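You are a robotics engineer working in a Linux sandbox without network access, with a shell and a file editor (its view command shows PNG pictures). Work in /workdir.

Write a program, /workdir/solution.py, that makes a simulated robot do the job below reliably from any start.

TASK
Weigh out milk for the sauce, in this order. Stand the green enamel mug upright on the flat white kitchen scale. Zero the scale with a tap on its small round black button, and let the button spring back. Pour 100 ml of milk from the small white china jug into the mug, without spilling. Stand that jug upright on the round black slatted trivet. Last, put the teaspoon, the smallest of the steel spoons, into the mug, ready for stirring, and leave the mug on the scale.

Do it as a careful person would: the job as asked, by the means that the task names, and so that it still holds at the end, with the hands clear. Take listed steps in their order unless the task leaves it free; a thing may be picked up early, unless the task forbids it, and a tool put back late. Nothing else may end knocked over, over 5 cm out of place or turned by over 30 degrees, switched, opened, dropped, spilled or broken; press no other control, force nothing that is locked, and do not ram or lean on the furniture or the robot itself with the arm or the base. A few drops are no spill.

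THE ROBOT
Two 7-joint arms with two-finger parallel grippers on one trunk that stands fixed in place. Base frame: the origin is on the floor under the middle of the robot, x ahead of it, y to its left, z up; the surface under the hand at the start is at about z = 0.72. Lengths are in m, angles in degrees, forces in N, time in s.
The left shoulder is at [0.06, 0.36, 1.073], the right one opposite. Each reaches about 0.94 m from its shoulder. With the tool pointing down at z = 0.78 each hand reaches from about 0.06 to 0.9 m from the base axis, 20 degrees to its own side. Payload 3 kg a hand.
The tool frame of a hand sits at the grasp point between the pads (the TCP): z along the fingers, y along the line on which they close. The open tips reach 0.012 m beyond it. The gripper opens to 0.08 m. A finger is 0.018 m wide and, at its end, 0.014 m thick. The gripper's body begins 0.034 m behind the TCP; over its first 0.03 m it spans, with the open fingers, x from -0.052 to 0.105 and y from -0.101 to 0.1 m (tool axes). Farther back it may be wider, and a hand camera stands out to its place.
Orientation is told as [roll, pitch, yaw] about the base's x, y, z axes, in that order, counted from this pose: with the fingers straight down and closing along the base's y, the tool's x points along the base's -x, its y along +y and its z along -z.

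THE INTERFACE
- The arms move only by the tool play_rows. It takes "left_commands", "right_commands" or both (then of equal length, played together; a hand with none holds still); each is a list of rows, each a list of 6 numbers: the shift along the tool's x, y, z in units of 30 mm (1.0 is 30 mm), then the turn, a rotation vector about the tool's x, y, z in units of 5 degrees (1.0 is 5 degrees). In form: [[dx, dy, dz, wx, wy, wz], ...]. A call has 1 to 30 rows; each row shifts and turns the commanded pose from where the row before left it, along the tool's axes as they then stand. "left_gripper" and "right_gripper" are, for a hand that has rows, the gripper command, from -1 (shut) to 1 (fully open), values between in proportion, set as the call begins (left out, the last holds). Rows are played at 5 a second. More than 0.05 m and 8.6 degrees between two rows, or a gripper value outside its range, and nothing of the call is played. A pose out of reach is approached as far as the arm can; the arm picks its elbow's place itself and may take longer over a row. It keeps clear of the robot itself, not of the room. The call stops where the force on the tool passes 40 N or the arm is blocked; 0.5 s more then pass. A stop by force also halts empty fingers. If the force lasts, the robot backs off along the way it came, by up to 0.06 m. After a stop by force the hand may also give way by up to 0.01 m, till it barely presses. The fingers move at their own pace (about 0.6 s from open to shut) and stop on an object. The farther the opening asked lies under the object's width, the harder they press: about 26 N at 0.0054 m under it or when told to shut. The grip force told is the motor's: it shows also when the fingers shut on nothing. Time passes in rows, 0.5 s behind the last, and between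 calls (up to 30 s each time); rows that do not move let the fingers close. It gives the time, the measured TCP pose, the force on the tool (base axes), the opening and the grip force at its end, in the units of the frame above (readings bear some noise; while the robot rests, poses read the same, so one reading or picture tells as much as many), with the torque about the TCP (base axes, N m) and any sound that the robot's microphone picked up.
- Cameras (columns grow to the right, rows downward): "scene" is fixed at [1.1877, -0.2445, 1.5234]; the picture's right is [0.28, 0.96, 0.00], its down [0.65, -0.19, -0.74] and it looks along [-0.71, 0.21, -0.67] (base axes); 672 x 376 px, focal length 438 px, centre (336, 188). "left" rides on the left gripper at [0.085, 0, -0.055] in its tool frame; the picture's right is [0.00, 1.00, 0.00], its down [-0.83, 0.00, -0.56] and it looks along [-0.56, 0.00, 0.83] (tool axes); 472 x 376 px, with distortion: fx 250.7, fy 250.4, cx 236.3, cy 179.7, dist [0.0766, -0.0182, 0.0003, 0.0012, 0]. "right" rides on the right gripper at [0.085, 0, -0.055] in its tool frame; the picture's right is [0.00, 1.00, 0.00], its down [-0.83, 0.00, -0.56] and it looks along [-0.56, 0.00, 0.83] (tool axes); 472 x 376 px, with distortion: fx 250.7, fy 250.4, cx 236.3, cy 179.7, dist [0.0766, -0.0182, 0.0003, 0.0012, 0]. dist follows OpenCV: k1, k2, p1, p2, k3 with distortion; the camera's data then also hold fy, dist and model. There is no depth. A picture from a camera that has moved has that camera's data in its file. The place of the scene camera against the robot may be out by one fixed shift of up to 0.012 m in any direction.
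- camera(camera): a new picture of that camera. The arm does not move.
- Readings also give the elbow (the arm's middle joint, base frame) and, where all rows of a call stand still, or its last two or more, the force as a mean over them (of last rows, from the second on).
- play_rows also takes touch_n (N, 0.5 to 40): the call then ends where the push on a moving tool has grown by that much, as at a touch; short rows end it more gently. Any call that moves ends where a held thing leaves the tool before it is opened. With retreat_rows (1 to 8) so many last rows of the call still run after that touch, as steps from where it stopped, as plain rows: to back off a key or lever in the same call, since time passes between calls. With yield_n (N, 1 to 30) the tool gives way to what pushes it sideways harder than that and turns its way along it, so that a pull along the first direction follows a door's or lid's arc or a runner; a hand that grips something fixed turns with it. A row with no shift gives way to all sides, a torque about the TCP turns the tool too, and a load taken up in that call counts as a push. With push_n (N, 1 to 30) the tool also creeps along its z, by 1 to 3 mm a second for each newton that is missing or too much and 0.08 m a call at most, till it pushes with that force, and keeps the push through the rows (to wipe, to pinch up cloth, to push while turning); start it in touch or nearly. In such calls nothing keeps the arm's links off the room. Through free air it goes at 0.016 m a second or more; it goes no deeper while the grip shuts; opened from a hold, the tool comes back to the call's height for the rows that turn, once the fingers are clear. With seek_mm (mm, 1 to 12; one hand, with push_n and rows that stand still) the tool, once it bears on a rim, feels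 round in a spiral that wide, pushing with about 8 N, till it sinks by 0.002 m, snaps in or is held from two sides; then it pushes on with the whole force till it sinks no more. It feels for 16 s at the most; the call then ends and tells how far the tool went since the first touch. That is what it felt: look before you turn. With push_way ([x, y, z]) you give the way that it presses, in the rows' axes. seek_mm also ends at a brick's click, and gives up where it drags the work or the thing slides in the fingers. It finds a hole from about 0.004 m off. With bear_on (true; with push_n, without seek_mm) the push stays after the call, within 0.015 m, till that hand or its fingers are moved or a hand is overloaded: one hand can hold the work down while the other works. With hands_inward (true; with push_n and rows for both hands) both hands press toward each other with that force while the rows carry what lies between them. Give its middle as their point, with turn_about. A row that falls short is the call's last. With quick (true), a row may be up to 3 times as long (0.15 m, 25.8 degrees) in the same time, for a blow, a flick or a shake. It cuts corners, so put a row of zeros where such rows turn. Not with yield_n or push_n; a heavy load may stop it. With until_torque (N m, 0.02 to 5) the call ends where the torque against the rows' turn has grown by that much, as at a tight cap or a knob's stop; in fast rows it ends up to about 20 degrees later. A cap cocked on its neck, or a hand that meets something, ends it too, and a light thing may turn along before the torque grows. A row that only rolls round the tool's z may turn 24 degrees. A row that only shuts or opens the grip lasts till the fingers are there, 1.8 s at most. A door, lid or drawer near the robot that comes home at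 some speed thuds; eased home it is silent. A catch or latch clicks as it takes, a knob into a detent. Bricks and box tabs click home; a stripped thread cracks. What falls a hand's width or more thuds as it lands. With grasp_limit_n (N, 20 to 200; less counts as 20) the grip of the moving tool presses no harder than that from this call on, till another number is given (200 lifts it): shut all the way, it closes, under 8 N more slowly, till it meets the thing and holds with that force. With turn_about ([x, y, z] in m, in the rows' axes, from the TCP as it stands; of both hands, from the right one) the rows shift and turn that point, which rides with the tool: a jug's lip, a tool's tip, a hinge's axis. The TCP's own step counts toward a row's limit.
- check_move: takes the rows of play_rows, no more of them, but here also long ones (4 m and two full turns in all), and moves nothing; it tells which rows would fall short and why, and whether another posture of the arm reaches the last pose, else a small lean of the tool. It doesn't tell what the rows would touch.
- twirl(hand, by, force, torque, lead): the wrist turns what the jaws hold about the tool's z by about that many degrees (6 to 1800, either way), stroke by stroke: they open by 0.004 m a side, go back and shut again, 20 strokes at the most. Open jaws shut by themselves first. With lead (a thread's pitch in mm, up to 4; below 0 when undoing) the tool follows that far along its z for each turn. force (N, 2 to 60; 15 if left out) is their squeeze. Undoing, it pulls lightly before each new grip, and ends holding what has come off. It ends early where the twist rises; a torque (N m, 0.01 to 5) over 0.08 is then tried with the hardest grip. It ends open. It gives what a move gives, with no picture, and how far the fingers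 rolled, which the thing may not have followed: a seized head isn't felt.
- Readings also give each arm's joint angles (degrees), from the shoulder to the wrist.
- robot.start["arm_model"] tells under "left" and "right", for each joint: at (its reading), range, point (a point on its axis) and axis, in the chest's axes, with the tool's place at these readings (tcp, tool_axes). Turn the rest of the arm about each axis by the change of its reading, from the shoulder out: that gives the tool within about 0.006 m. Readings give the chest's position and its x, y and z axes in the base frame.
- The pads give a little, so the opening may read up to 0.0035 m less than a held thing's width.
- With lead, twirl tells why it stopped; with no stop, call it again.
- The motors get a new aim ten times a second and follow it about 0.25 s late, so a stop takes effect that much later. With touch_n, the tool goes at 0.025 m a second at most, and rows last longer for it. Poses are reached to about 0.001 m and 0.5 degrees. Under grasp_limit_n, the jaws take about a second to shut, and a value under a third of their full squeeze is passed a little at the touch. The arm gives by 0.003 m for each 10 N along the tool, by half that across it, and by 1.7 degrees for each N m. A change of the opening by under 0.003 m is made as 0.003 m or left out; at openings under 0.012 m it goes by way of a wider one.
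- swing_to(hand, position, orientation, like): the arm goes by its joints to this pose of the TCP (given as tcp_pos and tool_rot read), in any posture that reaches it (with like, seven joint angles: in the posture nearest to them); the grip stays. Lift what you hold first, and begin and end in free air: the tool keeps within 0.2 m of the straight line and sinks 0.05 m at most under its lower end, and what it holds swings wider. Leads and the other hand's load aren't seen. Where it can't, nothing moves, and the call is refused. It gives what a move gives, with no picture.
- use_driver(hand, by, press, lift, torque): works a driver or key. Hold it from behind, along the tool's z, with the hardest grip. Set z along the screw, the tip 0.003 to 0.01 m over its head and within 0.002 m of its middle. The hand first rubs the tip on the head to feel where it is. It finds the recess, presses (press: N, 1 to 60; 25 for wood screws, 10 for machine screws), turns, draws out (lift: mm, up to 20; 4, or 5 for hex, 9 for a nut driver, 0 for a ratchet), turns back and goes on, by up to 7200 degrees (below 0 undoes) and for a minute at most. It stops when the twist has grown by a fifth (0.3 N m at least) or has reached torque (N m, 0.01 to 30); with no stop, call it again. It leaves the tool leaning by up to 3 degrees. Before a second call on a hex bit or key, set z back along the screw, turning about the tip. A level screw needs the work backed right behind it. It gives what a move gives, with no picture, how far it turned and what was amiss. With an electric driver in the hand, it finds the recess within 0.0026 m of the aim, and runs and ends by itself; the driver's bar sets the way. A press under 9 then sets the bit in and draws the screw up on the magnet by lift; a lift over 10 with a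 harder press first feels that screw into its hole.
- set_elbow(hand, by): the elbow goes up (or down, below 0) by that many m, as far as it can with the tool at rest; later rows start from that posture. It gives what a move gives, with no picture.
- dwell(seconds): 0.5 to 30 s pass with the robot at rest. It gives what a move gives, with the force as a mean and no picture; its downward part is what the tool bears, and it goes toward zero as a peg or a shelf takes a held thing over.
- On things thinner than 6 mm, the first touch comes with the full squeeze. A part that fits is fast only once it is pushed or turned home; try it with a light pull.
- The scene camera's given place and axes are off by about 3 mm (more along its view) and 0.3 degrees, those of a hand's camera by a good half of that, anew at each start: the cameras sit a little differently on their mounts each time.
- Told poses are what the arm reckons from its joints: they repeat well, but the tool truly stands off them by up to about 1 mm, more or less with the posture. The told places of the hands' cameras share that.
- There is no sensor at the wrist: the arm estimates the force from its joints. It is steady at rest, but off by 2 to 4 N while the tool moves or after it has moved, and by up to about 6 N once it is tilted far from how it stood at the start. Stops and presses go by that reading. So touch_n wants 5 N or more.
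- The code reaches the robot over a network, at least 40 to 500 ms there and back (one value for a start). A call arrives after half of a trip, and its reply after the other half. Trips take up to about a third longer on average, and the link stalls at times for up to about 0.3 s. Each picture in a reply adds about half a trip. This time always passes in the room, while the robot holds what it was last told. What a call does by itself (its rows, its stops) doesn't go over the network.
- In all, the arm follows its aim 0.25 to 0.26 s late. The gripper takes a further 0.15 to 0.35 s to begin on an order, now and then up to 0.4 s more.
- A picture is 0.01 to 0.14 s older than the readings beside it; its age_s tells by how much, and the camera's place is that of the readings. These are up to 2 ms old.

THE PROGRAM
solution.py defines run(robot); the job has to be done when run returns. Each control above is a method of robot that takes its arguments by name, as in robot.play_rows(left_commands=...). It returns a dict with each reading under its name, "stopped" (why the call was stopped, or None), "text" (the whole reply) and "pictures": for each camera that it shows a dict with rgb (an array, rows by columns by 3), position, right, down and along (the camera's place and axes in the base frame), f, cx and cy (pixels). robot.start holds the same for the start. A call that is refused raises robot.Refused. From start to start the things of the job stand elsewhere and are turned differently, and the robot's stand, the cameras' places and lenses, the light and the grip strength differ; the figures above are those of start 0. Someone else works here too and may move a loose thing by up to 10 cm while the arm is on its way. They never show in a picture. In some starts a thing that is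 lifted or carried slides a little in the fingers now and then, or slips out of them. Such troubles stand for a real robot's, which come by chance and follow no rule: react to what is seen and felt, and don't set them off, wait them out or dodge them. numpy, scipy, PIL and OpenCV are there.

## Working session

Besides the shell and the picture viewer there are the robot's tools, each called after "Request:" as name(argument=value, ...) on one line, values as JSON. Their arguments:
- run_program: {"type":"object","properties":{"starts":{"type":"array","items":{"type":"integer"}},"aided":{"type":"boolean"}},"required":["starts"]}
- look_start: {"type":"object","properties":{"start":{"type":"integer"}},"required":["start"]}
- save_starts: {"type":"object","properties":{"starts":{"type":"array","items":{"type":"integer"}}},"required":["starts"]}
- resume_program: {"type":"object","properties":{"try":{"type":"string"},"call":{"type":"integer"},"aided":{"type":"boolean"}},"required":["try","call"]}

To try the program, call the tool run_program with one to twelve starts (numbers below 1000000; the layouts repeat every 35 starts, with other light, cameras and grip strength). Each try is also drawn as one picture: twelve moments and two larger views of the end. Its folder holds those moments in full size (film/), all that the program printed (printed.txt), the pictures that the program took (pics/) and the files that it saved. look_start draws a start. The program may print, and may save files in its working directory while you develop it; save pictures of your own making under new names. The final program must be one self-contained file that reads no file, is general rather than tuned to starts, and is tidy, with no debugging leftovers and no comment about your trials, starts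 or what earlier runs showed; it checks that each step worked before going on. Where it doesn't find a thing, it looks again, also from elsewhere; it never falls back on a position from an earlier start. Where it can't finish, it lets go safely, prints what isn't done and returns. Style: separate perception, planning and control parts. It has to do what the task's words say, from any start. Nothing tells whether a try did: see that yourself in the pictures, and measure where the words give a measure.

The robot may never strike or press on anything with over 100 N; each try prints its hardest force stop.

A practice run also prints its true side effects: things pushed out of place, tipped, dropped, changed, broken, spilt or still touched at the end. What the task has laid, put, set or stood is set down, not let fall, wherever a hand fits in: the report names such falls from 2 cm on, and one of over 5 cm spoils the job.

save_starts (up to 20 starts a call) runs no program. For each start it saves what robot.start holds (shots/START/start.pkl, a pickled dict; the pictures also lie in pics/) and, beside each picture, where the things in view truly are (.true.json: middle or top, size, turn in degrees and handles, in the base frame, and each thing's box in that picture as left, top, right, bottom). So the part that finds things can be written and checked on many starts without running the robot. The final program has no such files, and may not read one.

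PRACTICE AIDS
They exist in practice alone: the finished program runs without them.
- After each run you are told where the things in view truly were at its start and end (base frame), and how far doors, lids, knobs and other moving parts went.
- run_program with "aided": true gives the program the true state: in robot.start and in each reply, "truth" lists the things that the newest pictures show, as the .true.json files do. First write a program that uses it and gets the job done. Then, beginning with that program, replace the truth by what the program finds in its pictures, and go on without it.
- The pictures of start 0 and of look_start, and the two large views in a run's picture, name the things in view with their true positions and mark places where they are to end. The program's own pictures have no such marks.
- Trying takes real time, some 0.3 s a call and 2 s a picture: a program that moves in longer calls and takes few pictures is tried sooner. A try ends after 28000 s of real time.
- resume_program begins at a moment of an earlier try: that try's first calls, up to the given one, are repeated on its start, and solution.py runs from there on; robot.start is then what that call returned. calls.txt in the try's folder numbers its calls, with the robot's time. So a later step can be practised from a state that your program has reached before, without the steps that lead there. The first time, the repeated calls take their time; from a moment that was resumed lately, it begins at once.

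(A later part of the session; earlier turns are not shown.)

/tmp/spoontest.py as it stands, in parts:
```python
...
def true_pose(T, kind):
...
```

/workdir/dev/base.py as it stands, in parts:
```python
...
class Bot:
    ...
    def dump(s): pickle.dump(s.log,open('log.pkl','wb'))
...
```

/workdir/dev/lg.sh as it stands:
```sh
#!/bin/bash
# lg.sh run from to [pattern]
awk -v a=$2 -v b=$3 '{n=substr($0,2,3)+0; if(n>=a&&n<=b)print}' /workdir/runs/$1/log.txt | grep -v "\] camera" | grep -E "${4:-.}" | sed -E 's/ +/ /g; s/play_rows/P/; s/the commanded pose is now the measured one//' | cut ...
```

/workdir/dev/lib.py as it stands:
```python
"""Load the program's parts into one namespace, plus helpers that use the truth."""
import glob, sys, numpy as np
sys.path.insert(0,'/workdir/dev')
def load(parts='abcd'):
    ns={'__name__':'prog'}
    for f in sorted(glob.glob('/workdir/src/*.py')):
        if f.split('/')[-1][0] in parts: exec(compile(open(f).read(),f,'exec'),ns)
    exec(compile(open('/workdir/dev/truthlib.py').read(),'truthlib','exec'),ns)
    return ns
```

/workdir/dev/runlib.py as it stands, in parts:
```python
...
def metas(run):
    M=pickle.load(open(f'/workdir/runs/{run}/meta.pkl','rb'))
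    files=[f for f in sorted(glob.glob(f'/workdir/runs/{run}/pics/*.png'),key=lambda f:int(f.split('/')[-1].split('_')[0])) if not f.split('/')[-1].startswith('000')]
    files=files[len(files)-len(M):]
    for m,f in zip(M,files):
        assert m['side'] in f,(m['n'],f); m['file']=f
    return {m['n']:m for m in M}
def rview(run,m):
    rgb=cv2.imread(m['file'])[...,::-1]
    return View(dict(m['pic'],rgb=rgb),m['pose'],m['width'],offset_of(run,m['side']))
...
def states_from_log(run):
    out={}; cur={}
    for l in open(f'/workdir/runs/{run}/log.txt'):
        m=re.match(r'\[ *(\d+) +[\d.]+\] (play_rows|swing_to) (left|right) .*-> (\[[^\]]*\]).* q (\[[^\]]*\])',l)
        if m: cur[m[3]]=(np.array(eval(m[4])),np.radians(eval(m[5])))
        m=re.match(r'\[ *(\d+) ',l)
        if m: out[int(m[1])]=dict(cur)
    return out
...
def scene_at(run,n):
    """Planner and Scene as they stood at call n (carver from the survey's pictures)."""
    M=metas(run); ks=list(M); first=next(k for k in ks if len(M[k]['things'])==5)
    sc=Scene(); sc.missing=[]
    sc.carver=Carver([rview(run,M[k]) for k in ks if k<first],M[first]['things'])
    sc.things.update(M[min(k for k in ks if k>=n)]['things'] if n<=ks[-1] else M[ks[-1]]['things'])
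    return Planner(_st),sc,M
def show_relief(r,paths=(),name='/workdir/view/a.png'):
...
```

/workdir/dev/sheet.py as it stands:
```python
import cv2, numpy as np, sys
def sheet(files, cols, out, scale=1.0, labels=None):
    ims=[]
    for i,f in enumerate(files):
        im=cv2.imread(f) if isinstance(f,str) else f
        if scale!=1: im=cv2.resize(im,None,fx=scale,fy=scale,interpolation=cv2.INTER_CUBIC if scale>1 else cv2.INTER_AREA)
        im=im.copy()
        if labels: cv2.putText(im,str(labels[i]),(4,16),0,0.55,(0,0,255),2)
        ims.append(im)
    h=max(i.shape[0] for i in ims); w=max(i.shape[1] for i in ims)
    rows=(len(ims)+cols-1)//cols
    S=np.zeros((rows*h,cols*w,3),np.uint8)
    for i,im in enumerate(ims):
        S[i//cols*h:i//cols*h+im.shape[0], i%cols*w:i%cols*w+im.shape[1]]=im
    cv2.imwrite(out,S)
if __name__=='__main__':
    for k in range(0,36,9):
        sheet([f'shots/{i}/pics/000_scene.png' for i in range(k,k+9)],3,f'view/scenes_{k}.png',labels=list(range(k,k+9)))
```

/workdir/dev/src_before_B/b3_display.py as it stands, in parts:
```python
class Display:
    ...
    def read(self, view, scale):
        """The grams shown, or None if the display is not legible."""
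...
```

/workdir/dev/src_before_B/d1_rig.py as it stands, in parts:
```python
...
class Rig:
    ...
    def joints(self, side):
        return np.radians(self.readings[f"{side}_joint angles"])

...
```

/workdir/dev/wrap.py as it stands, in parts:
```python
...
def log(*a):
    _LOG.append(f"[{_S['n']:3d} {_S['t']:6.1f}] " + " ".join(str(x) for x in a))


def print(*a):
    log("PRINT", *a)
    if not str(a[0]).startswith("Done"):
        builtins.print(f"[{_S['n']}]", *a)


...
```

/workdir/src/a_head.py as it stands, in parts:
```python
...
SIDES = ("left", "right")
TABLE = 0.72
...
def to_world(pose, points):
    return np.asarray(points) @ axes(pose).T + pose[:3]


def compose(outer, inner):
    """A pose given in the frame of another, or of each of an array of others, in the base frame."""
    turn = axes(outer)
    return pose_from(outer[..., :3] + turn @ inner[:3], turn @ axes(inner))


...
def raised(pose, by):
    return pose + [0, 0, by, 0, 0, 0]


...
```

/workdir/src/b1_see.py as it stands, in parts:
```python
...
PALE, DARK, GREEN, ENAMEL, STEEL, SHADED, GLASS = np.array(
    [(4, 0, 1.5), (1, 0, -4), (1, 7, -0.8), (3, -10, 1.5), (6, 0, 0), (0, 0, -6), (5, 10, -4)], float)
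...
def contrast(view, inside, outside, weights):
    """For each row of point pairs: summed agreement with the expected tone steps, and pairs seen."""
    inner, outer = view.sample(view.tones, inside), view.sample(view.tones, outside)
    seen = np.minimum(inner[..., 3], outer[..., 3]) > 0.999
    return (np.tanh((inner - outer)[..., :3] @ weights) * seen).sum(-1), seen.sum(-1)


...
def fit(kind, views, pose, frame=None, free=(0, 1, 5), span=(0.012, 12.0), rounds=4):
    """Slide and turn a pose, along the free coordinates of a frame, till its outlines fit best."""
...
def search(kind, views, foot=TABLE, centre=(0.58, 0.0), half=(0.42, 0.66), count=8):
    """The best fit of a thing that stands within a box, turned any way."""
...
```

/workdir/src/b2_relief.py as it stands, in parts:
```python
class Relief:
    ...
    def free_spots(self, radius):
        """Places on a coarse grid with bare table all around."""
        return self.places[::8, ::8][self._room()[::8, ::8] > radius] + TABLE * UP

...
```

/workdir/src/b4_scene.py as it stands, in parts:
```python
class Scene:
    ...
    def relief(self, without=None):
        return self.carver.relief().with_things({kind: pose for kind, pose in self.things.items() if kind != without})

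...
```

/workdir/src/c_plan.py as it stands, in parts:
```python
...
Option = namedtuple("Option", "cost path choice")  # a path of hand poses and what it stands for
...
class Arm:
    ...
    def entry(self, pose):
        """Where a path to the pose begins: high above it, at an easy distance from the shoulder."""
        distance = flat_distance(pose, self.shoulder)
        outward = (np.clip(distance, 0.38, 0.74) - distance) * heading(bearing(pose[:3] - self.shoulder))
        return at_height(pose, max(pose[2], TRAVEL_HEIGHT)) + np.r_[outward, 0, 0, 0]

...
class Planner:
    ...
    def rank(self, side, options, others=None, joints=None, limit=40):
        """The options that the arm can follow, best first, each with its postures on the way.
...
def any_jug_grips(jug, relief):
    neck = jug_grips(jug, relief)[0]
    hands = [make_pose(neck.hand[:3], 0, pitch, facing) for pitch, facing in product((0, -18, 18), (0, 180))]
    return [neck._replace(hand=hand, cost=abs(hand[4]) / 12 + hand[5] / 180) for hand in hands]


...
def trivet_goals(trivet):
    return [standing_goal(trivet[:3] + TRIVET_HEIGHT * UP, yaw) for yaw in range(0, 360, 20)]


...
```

```bash
cd /workdir; W=230 dev/lg.sh 026_start130 172 193 | grep -v HOLD
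```

```text
[172 338.3] P left 4 {} -> [0.6821, 0.2053, 0.8631, 0.1, 55.6, -171.7] w 0.0611 g 20.8 F [-0.8, -1.3, -5.7] q [1, 29, 14, 119, -133, 31, -35] 
[174 341.3] dwell right 0 {'seconds': 1.5} -> [0.4881, 0.0024, 0.8671, 0.2, 54.3, -104.7] w 0.0798 g 0.1 F [0.8, -0.5, 1.6] q [4, 22, 33, 132, 117, 26, 24] 
[175 341.3] INPLACE mug True [0.61 0.21 0.5 ] err [-3.8 1.5 0. ] [0. 0. 0.9] tilt 0
[175 341.3] READ 103
[176 344.7] P left 9 {} -> [0.676, 0.2045, 0.9146, 0.0, 22.0, -171.7] w 0.0611 g 20.6 F [-0.6, -1.8, -5.4] q [-12, 23, 26, 120, -46, 24, -122] 
[178 347.8] P left 8 {} -> [0.6326, 0.1982, 0.927, -0.1, 0.0, -171.6] w 0.0611 g 21.6 F [-0.1, -1.7, -3.0] q [-22, 23, 39, 116, -20, 47, -142] 
[180 351.6] P right 12 {} -> [0.4461, -0.0534, 1.0004, 0.0, 54.1, -104.9] w 0.0798 g 0.1 F [0.6, 0.8, -0.2] q [0, -12, 33, 149, 100, 38, 55] 
[181 354.8] swing_to right 0 {} -> [0.3596, -0.4502, 1.1298, 20.2, 14.0, -0.1] w 0.0798 g 0.0 F [-0.4, 1.1, -0.3] q [-8, -32, -15, 139, 7, 92, -17] 
[181 354.8] PRINT Done: pour 100 ml of milk
[182 383.3] P left 21 {} -> [0.3919, 0.1148, 0.8289, 0.0, 0.2, -170.0] w 0.0611 g 21.1 F [0.2, -0.5, -3.4] q [-11, 12, 43, 153, -24, 20, -116] 
[183 388.3] P left 21 {} -> [0.3003, -0.1595, 0.8253, -0.2, 0.1, -167.8] w 0.0611 g 20.9 F [-0.7, -0.9, -3.4] q [27, 34, 38, 120, -34, 37, -80] 
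[185 390.1] P left 2 {} -> [0.3006, -0.1595, 0.8314, -0.2, 0.1, -167.2] w 0.0611 g 19.9 F [-1.3, -1.6, -2.9] q [26, 33, 38, 121, -34, 38, -80] 
[187 392.6] P left 5 {'touch_n': 8} -> [0.3011, -0.16, 0.8183, -0.2, 0.1, -167.2] w 0.0611 g 21.0 F [-1.4, -1.2, -2.8] q [28, 35, 37, 120, -35, 36, -79] 
[188 395.6] P left 16 {'touch_n': 6} -> [0.3009, -0.1592, 0.8074, -0.2, 0.1, -167.2] w 0.0611 g 21.0 F [-1.5, -1.2, -3.4] q [28, 36, 36, 120, -36, 36, -78] STOP stopped in row 11 (left hand): the force on the tool changed by as mu
[188 395.6] move short [ 0.0009 0.0008 0.0099 -0.2 0.1 0.4035]
[189 397.6] P left 4 {'left_gripper': 1.0} -> [0.3009, -0.1593, 0.8074, -0.2, 0.1, -167.2] w 0.0801 g 0.3 F [-1.5, -1.3, 0.0] q [28, 36, 36, 120, -36, 36, -78] 
[190 400.8] P left 12 {} -> [0.3007, -0.1593, 0.9073, -0.2, 0.1, -167.3] w 0.0801 g 0.1 F [-1.5, -0.6, -0.8] q [21, 24, 46, 121, -25, 44, -85] 
[191 400.8] SEE jug 0.9 [ 0.2995 -0.159 0.72 0. -0. -167.7023] err [-1.4 -0.4 0. ] [0. 0. 0.3] tilt 0
[191 400.8] PRINT Trying again: the arms find no way there.
[191 400.8] PRINT Trying again: the arms find no way there.
[191 400.8] PRINT Trying again: the arms find no way there.
[191 400.8] PRINT Trying again: the arms find no way there.
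[191 400.8] PRINT Trying again: the arms find no way there.
[191 400.8] PRINT Stopped: it went wrong too often. Not done: stand the jug on the trivet; put the teaspoon into the mug; see that all is in place.
[192 433.3] P left 7 {} -> [0.3005, -0.1592, 0.9999, -0.2, 0.1, -167.3] w 0.0801 g 0.1 F [0.2, -1.4, -0.8] q [15, 14, 52, 118, -14, 54, -93] 
[193 436.4] swing_to left 0 {} -> [0.3599, 0.4503, 1.1301, -20.1, 13.8, 0.1] w 0.0801 g 0.0 F [-1.2, -1.5, 0.4] q [-7, -32, -15, 139, 7, 92, -17] 
```

```bash
cd /workdir/dev; sort -n /tmp/pa.txt /tmp/pb.txt | sed -E 's/^([0-9]+) .*(jug.*) spoon.*/\1 \2/; s/ +/ /g' | cut -c1-150 | paste - - ; cat > /tmp/d.py <<'EOF'
import sys; sys.path.insert(0,'/workdir/dev')
from runlib import *
P,sc,M=scene_at('026_start130',191); th=sc.things; print(th)
r=sc.relief(without='jug')
for side in SIDES:
  for g in any_jug_grips(None,None):
    opts=[]
    for goal in trivet_goals(th['trivet']):
        h=compose(goal.poses[-1],g.hand); opts.append(Option(0,np.array([P.arms[side].entry(h),raised(h,0.04),h]),goal))
    ps=P.rank(side,opts); print(side,g.hand[3:],[(round(p.cost,1),int(p.choice.poses[-1][5]),np.degrees(p.joints[-1]).round().astype(int).tolist()) for p in ps[:2]],len(ps))
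cv2.imwrite('/workdir/view/a.png',show_relief(r,[r.free_spots(0.085)]))
EOF
python /tmp/d.py
```

```text
0 jug l3.6/NONE wr5.6 tNONE	1 jug l2.3/r2.3 wr5.6 tNONE wl5.4 tr5.7
2 jug l8.9/NONE (stop 12 l4.4/r3.3 [0.0, 0.0, 0.09, 0.0, 0.0, 0.0] 10s) l2.5/NONE wr5.6 tl4.7	3 jug l3.8/NONE wr5.5 tNONE
4 jug l2.4/r2.6 wr5.6 tNONE wl5.5 tr3.8	5 jug l2.6/r2.6 wr5.6 tNONE wl5.5 tr6.5
6 jug l4.4/r3.5 wr6.0 tl2.0 wl5.6 tr4.0	7 jug l2.7/r3.2 wr5.6 tNONE wl5.5 tr10.3
8 jug l4.5/NONE wr5.6 tNONE	9 jug l3.6/r3.4 wr5.6 tNONE wl5.2 tr4.7
10 jug l3.3/r4.4 wr5.6 tl3.6 wl5.5 tr4.0	11 jug l6.8/NONE (stop 12 l4.9/NONE [0.0, 0.0, 0.09, 0.0, -18.0, 0.0] 9s) wr5.6 tl4.2
12 jug l2.5/r2.5 wr5.6 tNONE wl5.3 tr4.2	13 jug l4.5/r4.3 wr5.6 tl2.3 wl5.5 tr4.8
14 jug l4.0/r3.1 wr6.0 tNONE wl5.6 tr4.4	15 jug l2.6/NONE wr5.6 tNONE
16 jug l2.8/r3.1 wr5.6 tNONE wl5.3 tr4.1	17 jug l2.8/r5.7 wr5.6 tNONE wl5.4 tr3.8
18 jug l3.1/r4.3 wr5.6 tNONE wl5.4 tr7.2	19 jug l2.3/NONE wr5.6 tNONE
20 jug NONE/NONE (stop 12 NONE/r3.6 [0.0, 0.0, 0.09, 0.0, 0.0, 0.0] 8s) l2.1/NONE wr5.6 tNONE	21 jug l3.5/r3.0 wr6.0 tl2.0 wl5.6 tNONE
22 jug l3.2/r4.1 wr5.6 tNONE wl5.4 tr9.9	23 jug l3.3/r3.5 wr5.6 tNONE wl5.6 tr5.8
24 jug l2.9/r2.8 wr5.6 tl2.8 wl5.6 tr3.6	25 jug l3.4/r8.8 wr5.6 tNONE wl5.6 tNONE
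26 jug l2.9/r11.7 wr5.6 tNONE wl5.5 tr6.3	27 jug l2.2/NONE wr5.6 tNONE
28 jug l6.6/r3.1 wr5.6 tNONE wl5.5 tr9.2	29 jug l3.1/r4.2 wr5.6 tl2.5 wl5.6 tr5.3
30 jug l2.5/r2.4 wr5.6 tl2.1 wl5.4 tr6.7	31 jug l2.1/r2.1 wr5.6 tNONE wl5.4 tr2.5
32 jug l3.4/r10.2 wr5.6 tNONE wl5.5 tr7.0	33 jug l2.7/NONE wr5.6 tNONE
34 jug l2.9/NONE wr5.6 tNONE	
{'scale': array([ 0.6254,  0.1932,  0.72  ,  0.    , -0.    , -0.3958]), 'trivet': array([ 0.3163, -0.3317,  0.72  ,  0.    , -0.    ,  0.    ]), 'mug': array([  0.633 ,   0.1965,   0.738 ,   0.    ,  -0.    , 119.9028]), 'jug': array([  0.3   ,  -0.16  ,   0.72  ,   0.    ,   0.    , 192.3965]), 'spoon': array([ 0.2878,  0.5337,  0.72  ,  0.    , -0.    , -1.2486])}
left [0. 0. 0.] [] 0
left [  0.   0. 180.] [] 0
left [  0. -18.   0.] [(np.float64(0.3), 260, [23, 68, 58, 89, -64, 43, -2]), (np.float64(0.3), 280, [24, 67, 58, 90, -72, 44, 25])] 7
left [  0. -18. 180.] [(np.float64(0.3), 80, [23, 68, 58, 89, -64, 43, -2]), (np.float64(0.3), 100, [24, 67, 58, 90, -72, 44, 25])] 7
left [ 0. 18.  0.] [(np.float64(0.3), 80, [22, 69, 59, 88, -65, 44, -181]), (np.float64(0.3), 100, [27, 64, 53, 90, -66, 40, -157])] 7
left [  0.  18. 180.] [(np.float64(0.3), 260, [22, 69, 59, 88, -65, 44, -181]), (np.float64(0.3), 280, [27, 64, 53, 90, -66, 40, -157])] 7
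right [0. 0. 0.] [] 0
right [  0.   0. 180.] [] 0
right [  0. -18.   0.] [(np.float64(5.1), 200, [79, -20, -82, 167, -40, 42, -163]), (np.float64(5.4), 180, [77, -21, -83, 168, -35, 40, -151])] 6
right [  0. -18. 180.] [(np.float64(5.1), 20, [79, -20, -82, 167, -40, 42, -163]), (np.float64(5.4), 0, [77, -21, -83, 168, -35, 40, -151])] 6
right [ 0. 18.  0.] [(np.float64(4.8), 20, [81, -24, -85, 167, -45, 44, 20]), (np.float64(5.3), 0, [77, -22, -84, 167, -37, 41, 31])] 6
right [  0.  18. 180.] [(np.float64(4.8), 200, [81, -24, -85, 167, -45, 44, 20]), (np.float64(5.3), 180, [77, -22, -84, 167, -37, 41, 31])] 6
```

```bash
cd /workdir; grep -h "PRINT Trying" runs/0{14,17,24,26}_*/log.txt | sed 's/.*PRINT//' | sort | uniq -c | sort -rn; W=215 dev/lg.sh 026_start120 224 243;  W=215 dev/lg.sh 026_start120 296 335 | grep -vE "swing_to"
```

```text
     23  Trying again: the mug is not where it was.
     20  Trying again: the spoon slipped out.
      7  Trying again: the fingers missed the spoon.
      7  Trying again: the arms find no way there.
      6  Trying again: the mug is not in view.
      5  Trying again: the spoon is not in view.
      5  Trying again: the hand did not get to the spoon.
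      3  Trying again: the jug has to be taken anew.
      2  Trying again: the trivet is not where it was.
      2  Trying again: the scale is not where it was.
      1  Trying again: the spoon is not where it was.
      1  Trying again: the spoon did not go into the mug.
      1  Trying again: the scale is not in view.
      1  Trying again: the mug is not under the jug.
      1  Trying again: the jug slipped out.
      1  Trying again: the jug is not where it was.
      1  Trying again: the jug is not in view.
[224 469.8] P left 7 {} -> [0.5886, 0.253, 1.0004, 0.3, -17.9, -40.2] w 0.0798 g 0.0 F [2.4, 0.4, -1.8] q [-11, -2, 22, 137, 19, 30, -44] 
[225 474.0] swing_to left 0 {} -> [0.7782, 0.4516, 1.0, 0.2, 20.0, -179.6] w 0.0798 g 0.1 F [0.2, -0.4, -1.1] q [-31, 28, 26, 100, -15, 36, -178] 
[225 474.0] PLAN left 3.8 of 22 [ -0.026 0. 0.015 0. 20. 180. ] [ -29. 28. 24. 100. -14. 35. -179.]
[226 476.3] P left 7 {'left_gripper': -0.30000000000000004} -> [0.777, 0.4509, 0.8353, -0.3, 19.9, -179.2] w 0.0283 g 0.1 F [0.7, 0.2, -0.5] q [-24, 43, 16, 100, -22, 19, -172] 
[227 476.3] SEE spoon 0.66 [ 0.7917 0.4469 0.72 0. -0. 2.9119] err [465.7 -26.1 0. ] [ 0. 0. -79.1] tilt 0
[228 479.9] P left 6 {'left_gripper': -0.30000000000000004} -> [0.7653, 0.4463, 0.7708, -0.3, 19.9, -177.2] w 0.0283 g 0.0 F [0.8, -0.8, 0.6] q [-20, 49, 12, 100, -25, 13, -167] 
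[229 479.9] SEE spoon 0.56 [ 0.7935 0.4478 0.72 0. -0. 2.7451] err [467.5 -25.2 0. ] [ 0. 0. -79.3] tilt 0
[230 484.2] P left 10 {'touch_n': 8} -> [0.7666, 0.4471, 0.7354, -0.3, 19.9, -177.2] w 0.0283 g 0.2 F [1.5, -1.0, 0.4] q [-19, 54, 10, 97, -26, 11, -166] 
[231 486.2] P left 4 {'left_gripper': -1.0} -> [0.7666, 0.4471, 0.7353, -0.3, 19.9, -177.3] w 0.0159 g 26.8 F [1.4, -0.7, 0.5] q [-19, 54, 10, 97, -26, 11, -166] 
[232 488.2] P left 4 {'left_gripper': -0.30000000000000004} -> [0.7666, 0.4471, 0.7353, -0.3, 19.9, -177.3] w 0.0278 g 0.0 F [1.3, -1.0, 0.5] q [-19, 54, 10, 97, -26, 11, -166] 
[233 491.4] P left 12 {} -> [0.7546, 0.4458, 0.8334, -0.3, 19.8, -177.3] w 0.0278 g 0.1 F [2.0, -0.7, -1.3] q [-23, 40, 15, 106, -23, 16, -169] 
[233 491.4] PRINT Trying again: the fingers missed the spoon.
[234 494.0] P left 9 {} -> [0.7546, 0.4456, 1.0, -0.3, 19.8, -177.3] w 0.0278 g 0.0 F [2.1, -0.1, -1.6] q [-30, 24, 25, 106, -15, 33, -175] 
[235 498.1] swing_to left 0 {} -> [0.5876, 0.2538, 1.0004, -0.1, -17.6, -40.4] w 0.0278 g 0.2 F [3.4, 0.3, -0.6] q [-14, -2, 24, 137, 19, 31, -45] 
[235 498.1] PLAN left 0.9 of 12 [-16. -2. 26. 137. 19. 31. -45.]
[236 499.9] P left 5 {'left_gripper': 1.0} -> [0.588, 0.2527, 0.8994, 0.0, -18.0, -40.6] w 0.08 g 0.0 F [1.2, -0.7, 0.3] q [-12, 11, 24, 140, 18, 15, -46] 
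[237 499.9] SEE scale 0.78 [ 0.6775 0.1937 0.72 0. -0. -0.5174] err [ 2.5 -1.3 0. ] [ 0. 0. -0.5] tilt 0
[237 499.9] SEE mug 0.63 [ 0.6874 0.1952 0.738 0. -0. 122.5226] err [-0.1 0.7 0. ] [0. 0. 0.5] tilt 0
[237 499.9] READ 103
[238 504.4] P left 7 {} -> [0.5878, 0.2532, 1.0, 0.0, -18.0, -40.5] w 0.08 g 0.1 F [2.1, 0.0, -1.6] q [-13, -2, 24, 137, 20, 30, -46] 
[239 506.5] swing_to left 0 {} -> [0.7596, 0.4469, 0.9999, 0.2, -9.9, 2.9] w 0.08 g 0.1 F [0.3, -0.1, -1.1] q [-13, 26, 7, 96, -3, 48, -2] 
[239 506.5] PLAN left 4.9 of 31 [ -0.034 0. 0.014 0. -10. 0. ] [-15. 26. 9. 96. -4. 48. -2.]
[240 508.7] P left 7 {'left_gripper': -0.30000000000000004} -> [0.7601, 0.4451, 0.8342, 0.0, -10.2, 2.4] w 0.0276 g 0.0 F [1.3, -1.6, -1.0] q [-12, 41, 5, 98, -5, 31, -2] 
[241 508.7] SEE spoon 0.46 [ 0.8046 0.3499 0.72 0. -0. 170.1072] err [ 478.6 -123.1 0. ] [ 0. 0. 88.1] tilt 0
[241 508.7] PRINT Trying again: the spoon is not in view.
[242 512.7] P left 9 {} -> [0.7595, 0.4454, 0.9997, 0.0, -10.2, 2.5] w 0.0276 g 0.1 F [1.7, 0.1, -1.2] q [-13, 26, 6, 96, -3, 48, -3] 
[243 514.4] swing_to left 0 {} -> [0.7424, 0.4412, 0.9996, 0.2, 9.3, 7.1] w 0.0276 g 0.0 F [2.0, 0.8, 0.2] q [8, 36, -20, 78, 11, 78, -6] 
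[243 514.4] PLAN left 0.5 of 9 [ 9. 36. -21. 78. 12. 78. -7.]
[296 654.1] P left 10 {'touch_n': 8} -> [0.3246, 0.0968, 0.7364, -0.1, 30.1, -120.1] w 0.0283 g 0.1 F [1.8, -0.2, -0.1] q [60, 26, -8, 145, -51, 32, -19] 
[297 656.3] P left 4 {'left_gripper': -1.0} -> [0.3247, 0.0967, 0.7365, -0.1, 30.1, -120.1] w 0.0067 g 26.9 F [1.8, 0.1, -0.1] q [60, 26, -8, 145, -51, 32, -20] 
[298 658.2] P left 5 {} -> [0.3247, 0.0965, 0.756, -0.1, 30.1, -120.1] w 0.0067 g 27.4 F [0.0, 0.2, -1.1] q [59, 22, -7, 146, -49, 34, -22] 
[299 659.6] P left 2 {} -> [0.3248, 0.0967, 0.7611, -0.1, 30.1, -120.1] w 0.0067 g 26.9 F [2.7, 0.2, -0.8] q [59, 21, -7, 147, -49, 34, -22] 
[300 663.3] P left 15 {} -> [0.4418, 0.2045, 0.8378, 0.0, -37.8, -99.7] w 0.0067 g 27.4 F [1.6, 0.9, -1.1] q [-35, 14, 47, 150, 58, 34, -141] 
[301 666.9] P left 14 {} -> [0.4418, 0.2037, 0.9307, 0.0, -37.8, -99.8] w 0.0067 g 27.1 F [1.4, 1.0, -2.6] q [-36, -9, 46, 150, 59, 54, -134] 
[302 668.3] P left 9 {} -> [0.5229, 0.1943, 0.9301, -0.3, -37.8, -99.7] w 0.0 g 20.1 F [0.6, 0.5, 0.0] q [-35, 8, 46, 137, 46, 48, -124] STOP stopped in row 4 (left hand): the held thing left the tool; 
[302 668.3] move short [-0.1607 0.0208 -0.0002 -0.3 0.2 0.3 ]
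[303 670.1] dwell right 0 {'seconds': 1.0} -> [0.3606, -0.4501, 1.1296, 20.1, 14.2, -0.2] w 0.08 g 0.1 F [-1.0, 1.1, -2.6] q [-8, -32, -14, 138, 7, 92, -17] 
[304 672.0] P left 4 {'left_gripper': -0.30000000000000004} -> [0.523, 0.1942, 0.93, -0.1, -37.8, -99.7] w 0.0281 g 0.1 F [1.2, 0.2, -0.3] q [-35, 8, 46, 137, 46, 48, -124] 
[305 675.2] P left 12 {} -> [0.5265, 0.2154, 1.0232, -0.1, -37.7, -99.7] w 0.0281 g 0.0 F [2.8, 0.3, -1.2] q [-37, -5, 42, 133, 47, 64, -121] 
[305 675.2] PRINT Trying again: the spoon slipped out.
[306 679.2] PLAN left 0.0 of 12 [-21. 13. 44. 114. -8. 81. 7.]
[307 680.9] P left 4 {'left_gripper': 1.0} -> [0.5244, 0.1885, 0.9304, 0.1, 24.3, -20.1] w 0.0798 g 0.0 F [2.8, 1.7, 1.7] q [-17, 19, 39, 117, -12, 72, 9] 
[308 680.9] SEE spoon 0.8 [ 0.504 0.0787 0.72 0. -0. 67.8701] err [-0. 0.7 3. ] [0. 0. 1.9] tilt 13
[309 684.3] P left 6 {} -> [0.5249, 0.189, 1.0002, 0.1, 24.2, -20.1] w 0.0798 g 0.1 F [2.1, 0.7, -0.1] q [-18, 13, 40, 114, -7, 81, 6] 
[310 686.5] PLAN left 0.9 of 12 [-16. -2. 26. 137. 19. 31. -45.]
[311 688.3] P left 5 {'left_gripper': 1.0} -> [0.5891, 0.2527, 0.9001, 0.4, -17.9, -40.4] w 0.0798 g 0.1 F [1.0, -0.3, 0.9] q [-19, 12, 30, 140, 11, 14, -41] 
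[312 688.3] SEE scale 0.73 [ 0.6773 0.194 0.72 0. -0. -0.5726] err [ 2.3 -1. 0. ] [ 0. 0. -0.6] tilt 0
[312 688.3] SEE mug 0.57 [ 0.6869 0.1955 0.738 0. -0. 122.6693] err [-0.6 1. 0. ] [0. 0. 0.7] tilt 0
[312 688.3] READ 103
[313 715.1] P left 7 {} -> [0.5882, 0.2521, 1.0001, 0.4, -17.9, -40.3] w 0.0798 g 0.0 F [1.6, 0.1, -0.7] q [-22, -2, 32, 137, 19, 30, -45] 
[314 717.5] PLAN left 24.4 of 33 [ -0.028 0. 0.019 8. 30. 180. ] [ 24. 5. 21. 125. -38. 60. -48.]
[315 719.7] P left 7 {'left_gripper': -0.30000000000000004} -> [0.4932, 0.0517, 0.8385, 8.0, 30.1, -112.0] w 0.0276 g 0.0 F [1.0, -0.8, 1.9] q [26, 24, 17, 125, -54, 49, -30] 
[316 719.7] SEE spoon 0.84 [ 0.5049 0.0771 0.72 0. -0. 67.1249] err [ 0.9 -0.9 3. ] [0. 0. 1.1] tilt 13
[317 722.3] P left 6 {'left_gripper': -0.30000000000000004} -> [0.493, 0.0507, 0.7735, 8.0, 30.1, -112.6] w 0.0276 g 0.1 F [1.0, -1.0, 1.7] q [28, 33, 14, 122, -61, 46, -24] 
[318 722.3] SEE spoon 0.87 [ 0.5044 0.077 0.72 0. -0. 66.9723] err [ 0.4 -1. 3. ] [0. 0. 1.] tilt 13
[319 725.3] P left 10 {'touch_n': 8} -> [0.4928, 0.0499, 0.7541, 8.8, 29.5, -112.8] w 0.0276 g 0.1 F [-2.8, 1.9, 4.7] q [29, 35, 12, 121, -64, 43, -21] STOP stopped in row 8 (left hand): the force on the tool change
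[319 725.3] move short [-0.0006 -0.0013 0.0149 0.8 -0.5 0.2277]
[320 726.8] P left 4 {'left_gripper': -0.30000000000000004} -> [0.4931, 0.0501, 0.7544, 8.8, 29.9, -112.9] w 0.0276 g 0.1 F [-0.3, 0.0, 0.9] q [29, 35, 12, 121, -64, 44, -21] 
[321 730.0] P left 12 {} -> [0.4824, 0.0354, 0.8493, 8.1, 30.0, -112.7] w 0.0276 g 0.0 F [0.8, 1.1, -2.1] q [27, 23, 18, 125, -52, 50, -30] 
[321 730.0] PRINT Trying again: the fingers missed the spoon.
[322 732.5] P left 8 {} -> [0.4833, 0.0345, 0.9996, 8.0, 29.9, -112.8] w 0.0276 g 0.0 F [2.3, 0.0, -1.2] q [25, 6, 22, 124, -38, 62, -46] 
[323 734.8] PLAN left 0.9 of 12 [-16. -2. 26. 137. 19. 31. -45.]
[324 736.7] P left 5 {'left_gripper': 1.0} -> [0.587, 0.2539, 0.8986, 0.0, -17.8, -40.5] w 0.08 g 0.0 F [1.9, 1.7, 0.9] q [-11, 11, 22, 140, 18, 15, -47] 
[325 736.7] SEE scale 0.77 [ 0.6772 0.1938 0.72 0. -0. -0.563 ] err [ 2.2 -1.2 0. ] [ 0. 0. -0.6] tilt 0
[325 736.7] SEE mug 0.62 [ 0.6867 0.1954 0.738 0. -0. 122.5272] err [-0.8 1. 0. ] [0. 0. 0.5] tilt 0
[325 736.7] READ 103
[326 763.2] P left 7 {} -> [0.5869, 0.2542, 0.9996, 0.0, -17.8, -40.4] w 0.08 g 0.1 F [2.4, -0.4, -1.9] q [-11, -2, 22, 137, 19, 31, -45] 
[328 769.3] PLAN right 25.0 of 39 [ -0.03 0. 0.019 8. 40. 180. ] [ 51. 7. -0. 132. 73. 3. 94.]
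[329 771.4] P right 7 {'right_gripper': -0.30000000000000004} -> [0.4939, 0.0493, 0.839, 8.2, 40.2, -112.8] w 0.0276 g 0.0 F [0.9, 1.0, -1.1] q [55, 28, -8, 118, 136, 10, 32] 
[330 771.4] SEE spoon 0.84 [ 0.5045 0.0768 0.72 0. -0. 67.2966] err [ 0.5 -1.2 3. ] [0. 0. 1.3] tilt 13
[331 774.0] P right 6 {'right_gripper': -0.30000000000000004} -> [0.4944, 0.0494, 0.7737, 8.1, 40.1, -112.8] w 0.0276 g 0.0 F [-0.5, 0.8, 0.0] q [58, 37, -12, 115, 144, 16, 25] 
[332 774.0] SEE spoon 0.88 [ 0.5044 0.0763 0.72 0. -0. 67.1539] err [ 0.4 -1.7 3. ] [0. 0. 1.2] tilt 13
[333 776.7] P right 10 {'touch_n': 8} -> [0.4941, 0.0494, 0.7609, 8.5, 40.0, -112.7] w 0.0276 g 0.1 F [-0.6, 0.8, -0.4] q [58, 39, -12, 114, 146, 17, 24] STOP stopped in row 6 (right hand): the force on the tool cha
[333 776.7] move short [0.0012 0.0005 0.022 0.5 0. 0.1461]
[334 778.3] P right 4 {'right_gripper': -0.30000000000000004} -> [0.4942, 0.0492, 0.761, 8.3, 40.1, -112.8] w 0.0276 g 0.1 F [-1.8, 0.8, 0.3] q [58, 39, -12, 114, 146, 17, 24] 
[335 781.5] P right 12 {} -> [0.4809, 0.0299, 0.8523, 8.1, 40.1, -112.9] w 0.0276 g 0.1 F [0.0, 0.6, -4.1] q [55, 24, -8, 123, 136, 10, 30] 
[335 781.5] PRINT Trying again: the fingers missed the spoon.
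[335 781.5] PRINT Stopped: it went wrong too often. Not done: put the teaspoon into the mug; see that all is in place.
```

```bash
cd /workdir; W=200 dev/lg.sh 026_start120 1 20 "SEE"; W=200 dev/lg.sh 026_start120 242 290 "SEE spoon|PRINT"; for r in 105 111 122; do echo $r; grep -B2 -E "left the tool" runs/026_start$r/log.txt | grep play_rows | sed -E 's/ +/ /g; s/play_rows/P/; s/ g .* q [^]]*\]//' | cut -c1-150; done; cd dev; python - <<'EOF'
from runlib import *
M=metas('026_start120'); print(list(M)[:10])
EOF
```

```text
[ 12 18.6] SEE scale 0.86 [ 0.6759 0.1938 0.72 0. -0. -0.4683] notruth
[ 12 18.6] SEE trivet 0.84 [ 0.4813 -0.4309 0.72 0. -0. 0. ] err [-2.7 -0.9 0. ] [0. 0. 0.] tilt 0
[ 12 18.6] SEE mug 0.49 [ 0.3494 0.2312 0.72 0. -0. -93.5512] err [ 0.6 -0.8 0. ] [ 0. 0. -0.6] tilt 0
[ 12 18.6] SEE jug 0.88 [ 0.367 -0.2286 0.72 0. -0. 103.6251] err [-0.7 0.4 0. ] [ 0. 0. -0.4] tilt 0
[ 12 18.6] SEE spoon 0.58 [ 0.8039 0.4515 0.72 0. -0. 0.5832] err [477.9 -21.5 0. ] [ 0. 0. -81.4] tilt 0
[ 15 52.3] SEE mug 0.58 [ 0.3493 0.2316 0.72 0. -0. -93.3262] err [ 0.4 -0.4 0. ] [ 0. 0. -0.3] tilt 0
[ 17 55.2] SEE mug 0.74 [ 0.3493 0.2318 0.72 0. -0. -87.4108] err [ 0.4 -0.1 0. ] [0. 0. 5.6] tilt 0
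[245 516.0] SEE spoon 0.42 [ 0.7712 0.3577 0.72 0. -0. -177.4275] err [ 445.2 -115.3 0. ] [ 0. 0. 100.6] tilt 0
[249 524.0] SEE spoon 0.3 [ 0.7938 0.4474 0.72 0. -0. 3.9885] err [467.8 -25.6 0. ] [ 0. 0. -78.] tilt 0
[253 533.0] SEE spoon 0.37 [ 0.7733 0.3472 0.72 0. -0. 6.6692] err [ 447.3 -125.8 0. ] [ 0. 0. -75.3] tilt 0
[263 553.3] SEE spoon 0.57 [ 0.3272 0.4732 0.72 0. -0. 81.6649] err [1.2 0.2 0. ] [ 0. 0. -0.3] tilt 0
[269 568.7] SEE spoon 0.59 [ 0.3277 0.4733 0.72 0. -0. 81.3229] err [1.7 0.3 0. ] [ 0. 0. -0.7] tilt 0
[277 609.4] SEE spoon 0.82 [ 0.3265 0.4721 0.72 0. -0. 81.6527] err [ 0.5 -0.9 0. ] [ 0. 0. -0.3] tilt 0
[279 612.0] SEE spoon 0.84 [ 0.3265 0.4719 0.72 0. -0. 81.6242] err [ 0.5 -1.1 0. ] [ 0. 0. -0.4] tilt 0
[289 637.4] SEE spoon 0.88 [ 0.3391 0.1209 0.72 0. -0. 59.7327] err [ 0.1 -1.1 1. ] [ 0. 0. -0.3] tilt 3
105
[193 395.3] P left 12 {} -> [0.5052, 0.4055, 0.8306, -0.1, 19.8, 38.8] w 0.0064 
[194 399.4] P left 16 {} -> [0.4515, 0.25, 0.8012, 0.1, -13.5, -19.9] w 0.0064 
[195 401.8] P left 16 {} -> [0.4738, 0.1846, 0.8241, -0.1, -32.2, -52.7] w 0.0 STOP stopped in row 9 (left hand): the held thing left the tool; the co
111
[199 376.3] P left 6 {} -> [0.2718, 0.5393, 0.7858, 0.2, 20.1, 74.4] w 0.0058 
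[200 380.9] P left 20 {} -> [0.3477, 0.2718, 0.76, 0.2, 20.0, 67.3] w 0.0058 
[201 383.9] P left 20 {} -> [0.3211, 0.0835, 0.7593, 0.5, 19.9, 62.3] w 0.0 STOP stopped in row 14 (left hand): the held thing left the tool; the comm
122
[224 492.7] P left 5 {} -> [0.272, -0.001, 0.7559, 0.2, 30.1, -179.2] w 0.0067 
[225 494.2] P left 2 {} -> [0.2726, -0.0008, 0.7607, 0.2, 30.0, -179.2] w 0.0067 
[226 498.1] P left 18 {} -> [0.391, 0.1112, 0.839, 0.3, -29.9, -144.7] w 0.0 STOP stopped in row 16 (left hand): the held thing left the tool; the com
[246 545.5] P left 5 {} -> [0.3166, 0.0666, 0.7556, -0.1, 29.9, -148.2] w 0.0067 
[247 547.0] P left 2 {} -> [0.3165, 0.0665, 0.7605, 0.0, 29.9, -148.3] w 0.0067 
[248 550.1] P left 19 {} -> [0.3681, 0.1068, 0.8248, 0.0, -13.4, -117.4] w 0.0 STOP stopped in row 12 (left hand): the held thing left the tool; the c
[269 593.8] P left 2 {} -> [0.3382, 0.0651, 0.7605, -0.1, 30.1, -121.4] w 0.0064 
[270 597.6] P left 15 {} -> [0.3879, 0.1383, 0.8379, -0.2, -38.2, -99.7] w 0.0064 
[271 601.0] P left 14 {} -> [0.3872, 0.1381, 0.9293, -0.2, -38.1, -99.8] w 0.0 STOP stopped in row 14 (left hand): the held thing left the tool; the c
[290 644.6] P left 5 {} -> [0.3637, 0.0388, 0.755, -0.3, 20.1, -129.7] w 0.0062 
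[291 648.1] P left 12 {} -> [0.3641, 0.0399, 0.83, -0.3, 20.1, -129.7] w 0.0062 
[292 652.0] P left 17 {} -> [0.3877, 0.1361, 0.8327, 0.1, -45.2, -101.4] w 0.0 STOP stopped in row 16 (left hand): the held thing left the tool; the c
[2, 4, 5, 6, 8, 11, 15, 17, 20, 22]
```

```bash
cd /workdir/dev; python runlib.py 3 026_start120:5,8,227,229,277,316
```

```text
(no output)
```

View /workdir/view/a.png

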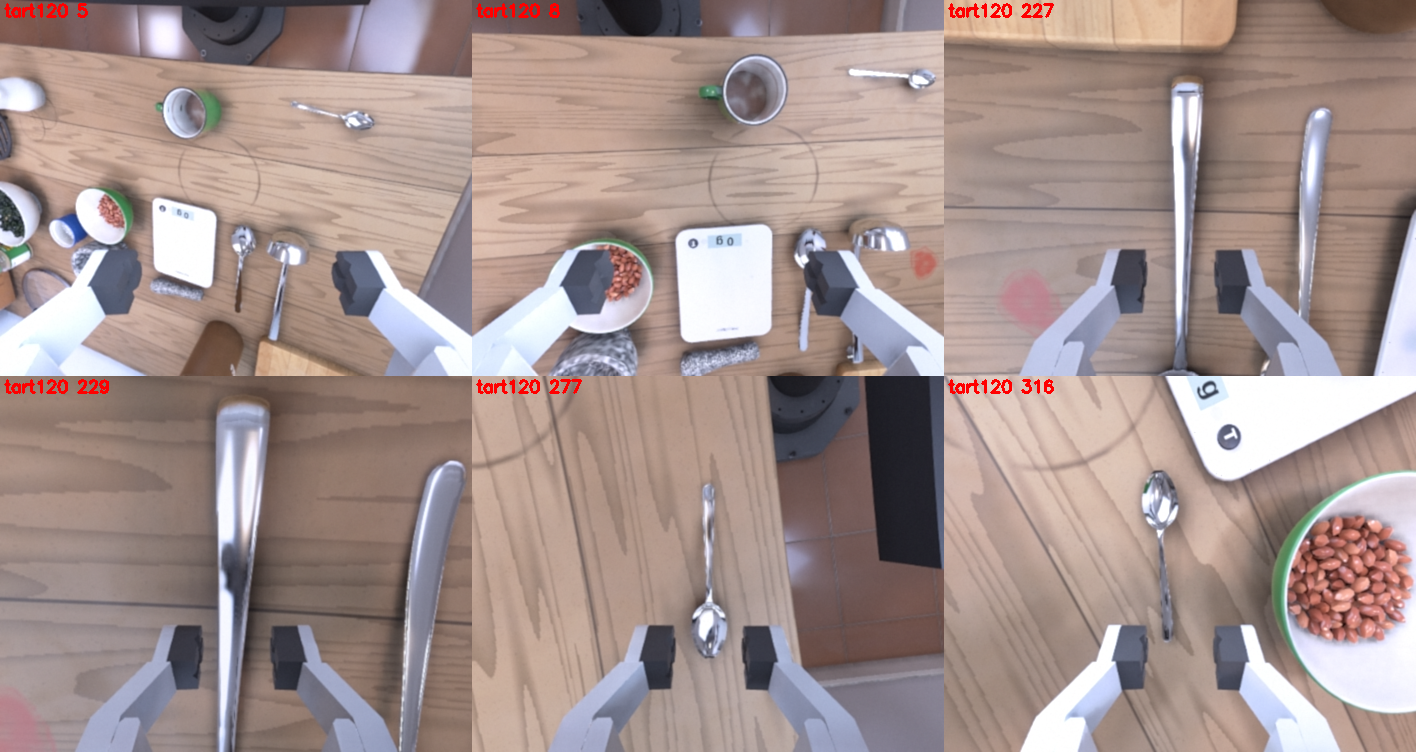

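```bash
cd /workdir/dev; cat > t_spoonset.py <<'EOF'
from runlib import *
out=[]; sur=[]
for d in sorted(sum([glob.glob(f'/workdir/runs/{p}*') for p in ('014','017','024','025','026')],[])):
    run=d.split('/')[-1]
    try: M=metas(run); L=open(d+'/log.txt').read()
    except Exception as e: continue
    ms=list(re.finditer(r'\[ *(\d+) +[\d.]+\] +SEE spoon ([\d.]+) \[([^\]]*)\] (err \[([^\]]*)\])?',L))
    sur.append((run,int(ms[0][1]),float(ms[0][2])))
    for m in ms[1:]:
        n=int(m[1])
        if n in M and m[5]:
            e=np.hypot(*np.array(m[5].split(),float)[:2]); p=np.array(m[3].split(),float)
            out.append((run,n,p,float(m[2]),e,np.linalg.norm(M[n]['pose'][:3]-p[:3])))
pickle.dump((sur,out),open('/tmp/spoonset.pkl','wb'))
print('survey',np.sort([s[2] for s in sur]))
t=[o for o in out if o[4]<6]; print(len(t),'true',np.percentile([o[3] for o in t],[0,2,5,10,25,50]))
print([(o[0][-7:],o[1],o[3],round(o[5],2)) for o in t if o[3]<0.72])
print('false',[(o[0][-7:],o[1],o[3],int(o[4])) for o in out if o[4]>=6 and o[3]>0.42])
EOF
python t_spoonset.py | sed 's/np.float64//g'
```

```text
survey [0.46 0.55 0.56 0.58 0.61 0.65 0.66 0.67 0.67 0.68 0.68 0.69 0.69 0.69 0.69 0.7  0.7  0.7  0.71 0.72 0.73 0.73 0.73 0.73 0.73 0.73 0.73 0.74 0.74 0.75 0.75 0.75 0.75 0.75 0.75 0.75 0.75 0.76 0.76 0.77 0.77 0.77 0.77
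 0.77 0.77 0.77 0.78 0.78 0.79 0.79 0.79 0.79 0.8  0.82 0.85 0.85]
275 true [0.36   0.5744 0.64   0.704  0.82   0.86  ]
[('start40', 258, 0.7, (0.13)), ('start40', 260, 0.69, (0.07)), ('start41', 251, 0.64, (0.21)), ('start41', 264, 0.65, (0.24)), ('start41', 278, 0.64, (0.25)), ('start41', 292, 0.65, (0.25)), ('start52', 214, 0.68, (0.21)), ('start58', 221, 0.6, (0.24)), ('start68', 192, 0.67, (0.07)), ('start81', 164, 0.6, (0.12)), ('start81', 166, 0.59, (0.07)), ('start82', 177, 0.36, (0.23)), ('start82', 181, 0.71, (0.23)), ('start84', 167, 0.56, (0.07)), ('start86', 168, 0.67, (0.11)), ('start86', 184, 0.67, (0.11)), ('start72', 98, 0.68, (0.12)), ('start73', 114, 0.6, (0.12)), ('start73', 116, 0.56, (0.05)), ('start73', 145, 0.45, (0.21)), ('start73', 149, 0.4, (0.21)), ('start73', 195, 0.66, (0.12)), ('start73', 197, 0.6, (0.05)), ('start73', 222, 0.53, (0.12)), ('start73', 224, 0.6, (0.06)), ('start97', 106, 0.69, (0.05)), ('start97', 133, 0.68, (0.12)), ('start97', 135, 0.64, (0.05)), ('start97', 162, 0.68, (0.06))]
false [('start68', 176, 0.48, 24), ('start88', 288, 0.45, 85), ('start88', 296, 0.46, 96), ('start72', 76, 0.45, 307), ('start72', 161, 0.44, 131), ('start73', 73, 0.5, 9), ('start73', 77, 0.48, 10), ('start73', 81, 0.45, 289), ('start73', 136, 0.49, 175), ('start73', 141, 0.45, 6), ('start73', 183, 0.47, 149), ('start73', 187, 0.55, 8), ('start73', 209, 0.46, 187), ('start73', 213, 0.52, 8), ('start78', 89, 0.5, 257), ('start79', 81, 0.44, 207), ('start79', 85, 0.44, 203), ('start83', 87, 0.44, 209), ('start90', 73, 0.43, 336), ('start90', 81, 0.43, 331), ('start96', 75, 0.45, 137), ('tart120', 227, 0.66, 466), ('tart120', 229, 0.56, 468), ('tart120', 241, 0.46, 494)]
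```

```bash
cd /workdir/dev; cat > t_spoonvet.py <<'EOF'
from runlib import *
import runlib, functools
sur,out=pickle.load(open('/tmp/spoonset.pkl','rb')); getM=functools.cache(metas); part=int(sys.argv[1])
old=ns['vetted']
def make(variant):
    def steel_beside(view,pose,xs,y,far):
        inside,outside=(to_world(pose,[[(x,side*off,0.008) for x in xs] for side in (-1,1)]) for off in (y,far))
        a,n=contrast(view,inside,outside,STEEL); return a/np.maximum(n,1), n
    def vet(kind,views,s):
        doubts=[]
        for view in views:
            inside,*sides=(to_world(s.pose,[[(end*x,y,0.005) for x in (0.078,0.084,0.09)] for end in (-1,1)]) for y in (0,-0.025,0.025))
            d=np.min([contrast(view,inside,side,STEEL)[0] for side in sides],0).max()/3
            neck=steel_beside(view,s.pose,(0.004,0.011,0.018),0.0055,0.018)[0]
            if variant==1: d=max(d,neck.mean())
            if variant==2: d=max(0,d)+max(0,neck.mean())
            if variant==3: d=max(0,d)+max(0,neck.mean()-0.15)*1.3
            doubts.append(d)
        return s._replace(score=s.score*(1-0.5*max(0,sum(doubts))/max(1,len(views))))
    return vet
V=[make(i) for i in range(4)]
R={'surT':[],'surF':[],'T':[],'F':[]}
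for run,n,_ in sur[part::2]:
    M=getM(run); vs=[rview(run,M[k]) for k in M if k<=n]
    T=[m['truth']['teaspoon'] for m in M.values() if 'teaspoon' in m['truth']][0]; t=true_pose({'teaspoon':T},'spoon')
    pan=next(m['things']['scale'] for m in M.values() if 'scale' in m['things'])
    a=[];b=[]
    for v in V:
        ns['vetted']=v
        a.append(search('spoon',vs,TABLE,t[:2],(0.07,0.07),2).score); b.append(search('spoon',vs,TABLE,pan[:2]+[0.04,0.2],(0.19,0.1),6).score)
    R['surT'].append((run,n,*a)); R['surF'].append((run,n,*b))
for run,n,p,sc,e,d in out[part::2]:
    if e<6 or 'start120' in run and e>400:
        v=rview(run,getM(run)[n]); s=fit('spoon',[v],p,span=(0.003,3.0))
        R['T' if e<6 else 'F'].append((run,n,*[f('spoon',[v],s).score for f in V]))
pickle.dump(R,open(f'/tmp/sv{part}.pkl','wb'))
EOF
cat > /tmp/r2.py <<'EOF'
import pickle,numpy as np
np.set_printoptions(precision=2,suppress=True,linewidth=200)
A,B=[pickle.load(open(f'/tmp/sv{i}.pkl','rb')) for i in (0,1)]
for k in A:
    R=A[k]+B[k]; X=np.array([r[2:] for r in R]); print(k,len(R))
    print(np.percentile(X,[0,5,25,50] if 'T' in k else [50,75,95,100],axis=0).T)
    o=np.argsort(X[:,-1]*(1 if 'T' in k else -1))[:5]; print([(R[i][0][-7:],R[i][1],X[i]) for i in o])
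EOF
export OMP_NUM_THREADS=1; time (python t_spoonvet.py 0 & python t_spoonvet.py 1; wait); python /tmp/r2.py
```

```text
surT 56
[[0.66 0.7  0.74 0.76]
 [0.54 0.56 0.59 0.63]
 [0.54 0.55 0.58 0.62]
 [0.56 0.57 0.6  0.65]]
[('start70', 12, array([0.71, 0.55, 0.54, 0.56])), ('tart125', 12, array([0.73, 0.56, 0.54, 0.57])), ('start38', 12, array([0.7 , 0.54, 0.54, 0.57])), ('start90', 12, array([0.73, 0.57, 0.55, 0.57])), ('start82', 12, array([0.73, 0.58, 0.55, 0.57]))]
surF 56
[[0.56 0.6  0.67 0.76]
 [0.36 0.37 0.41 0.6 ]
 [0.35 0.37 0.4  0.6 ]
 [0.36 0.38 0.41 0.64]]
[('start77', 12, array([0.76, 0.6 , 0.6 , 0.64])), ('start79', 12, array([0.57, 0.42, 0.41, 0.43])), ('start88', 12, array([0.61, 0.4 , 0.4 , 0.42])), ('start79', 12, array([0.55, 0.37, 0.41, 0.41])), ('tart102', 12, array([0.63, 0.4 , 0.4 , 0.4 ]))]
T 275
[[0.36 0.65 0.82 0.86]
 [0.32 0.59 0.78 0.84]
 [0.32 0.58 0.78 0.84]
 [0.35 0.61 0.81 0.86]]
[('start82', 177, array([0.36, 0.32, 0.32, 0.35])), ('start73', 149, array([0.4 , 0.4 , 0.36, 0.4 ])), ('start73', 145, array([0.45, 0.45, 0.44, 0.45])), ('start73', 222, array([0.52, 0.52, 0.5 , 0.52])), ('start73', 197, array([0.6 , 0.51, 0.51, 0.54]))]
F 6
[[0.44 0.53 0.63 0.66]
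 [0.32 0.37 0.4  0.41]
 [0.29 0.37 0.4  0.41]
 [0.28 0.35 0.42 0.44]]
[('tart120', 241, array([0.46, 0.41, 0.41, 0.44])), ('tart120', 227, array([0.66, 0.39, 0.39, 0.37])), ('tart120', 229, array([0.56, 0.31, 0.31, 0.29])), ('tart120', 245, array([0.42, 0.33, 0.28, 0.28])), ('tart120', 253, array([0.37, 0.27, 0.16, 0.15]))]
real	7m52.455s
user	15m20.030s
sys	0m2.428s
```

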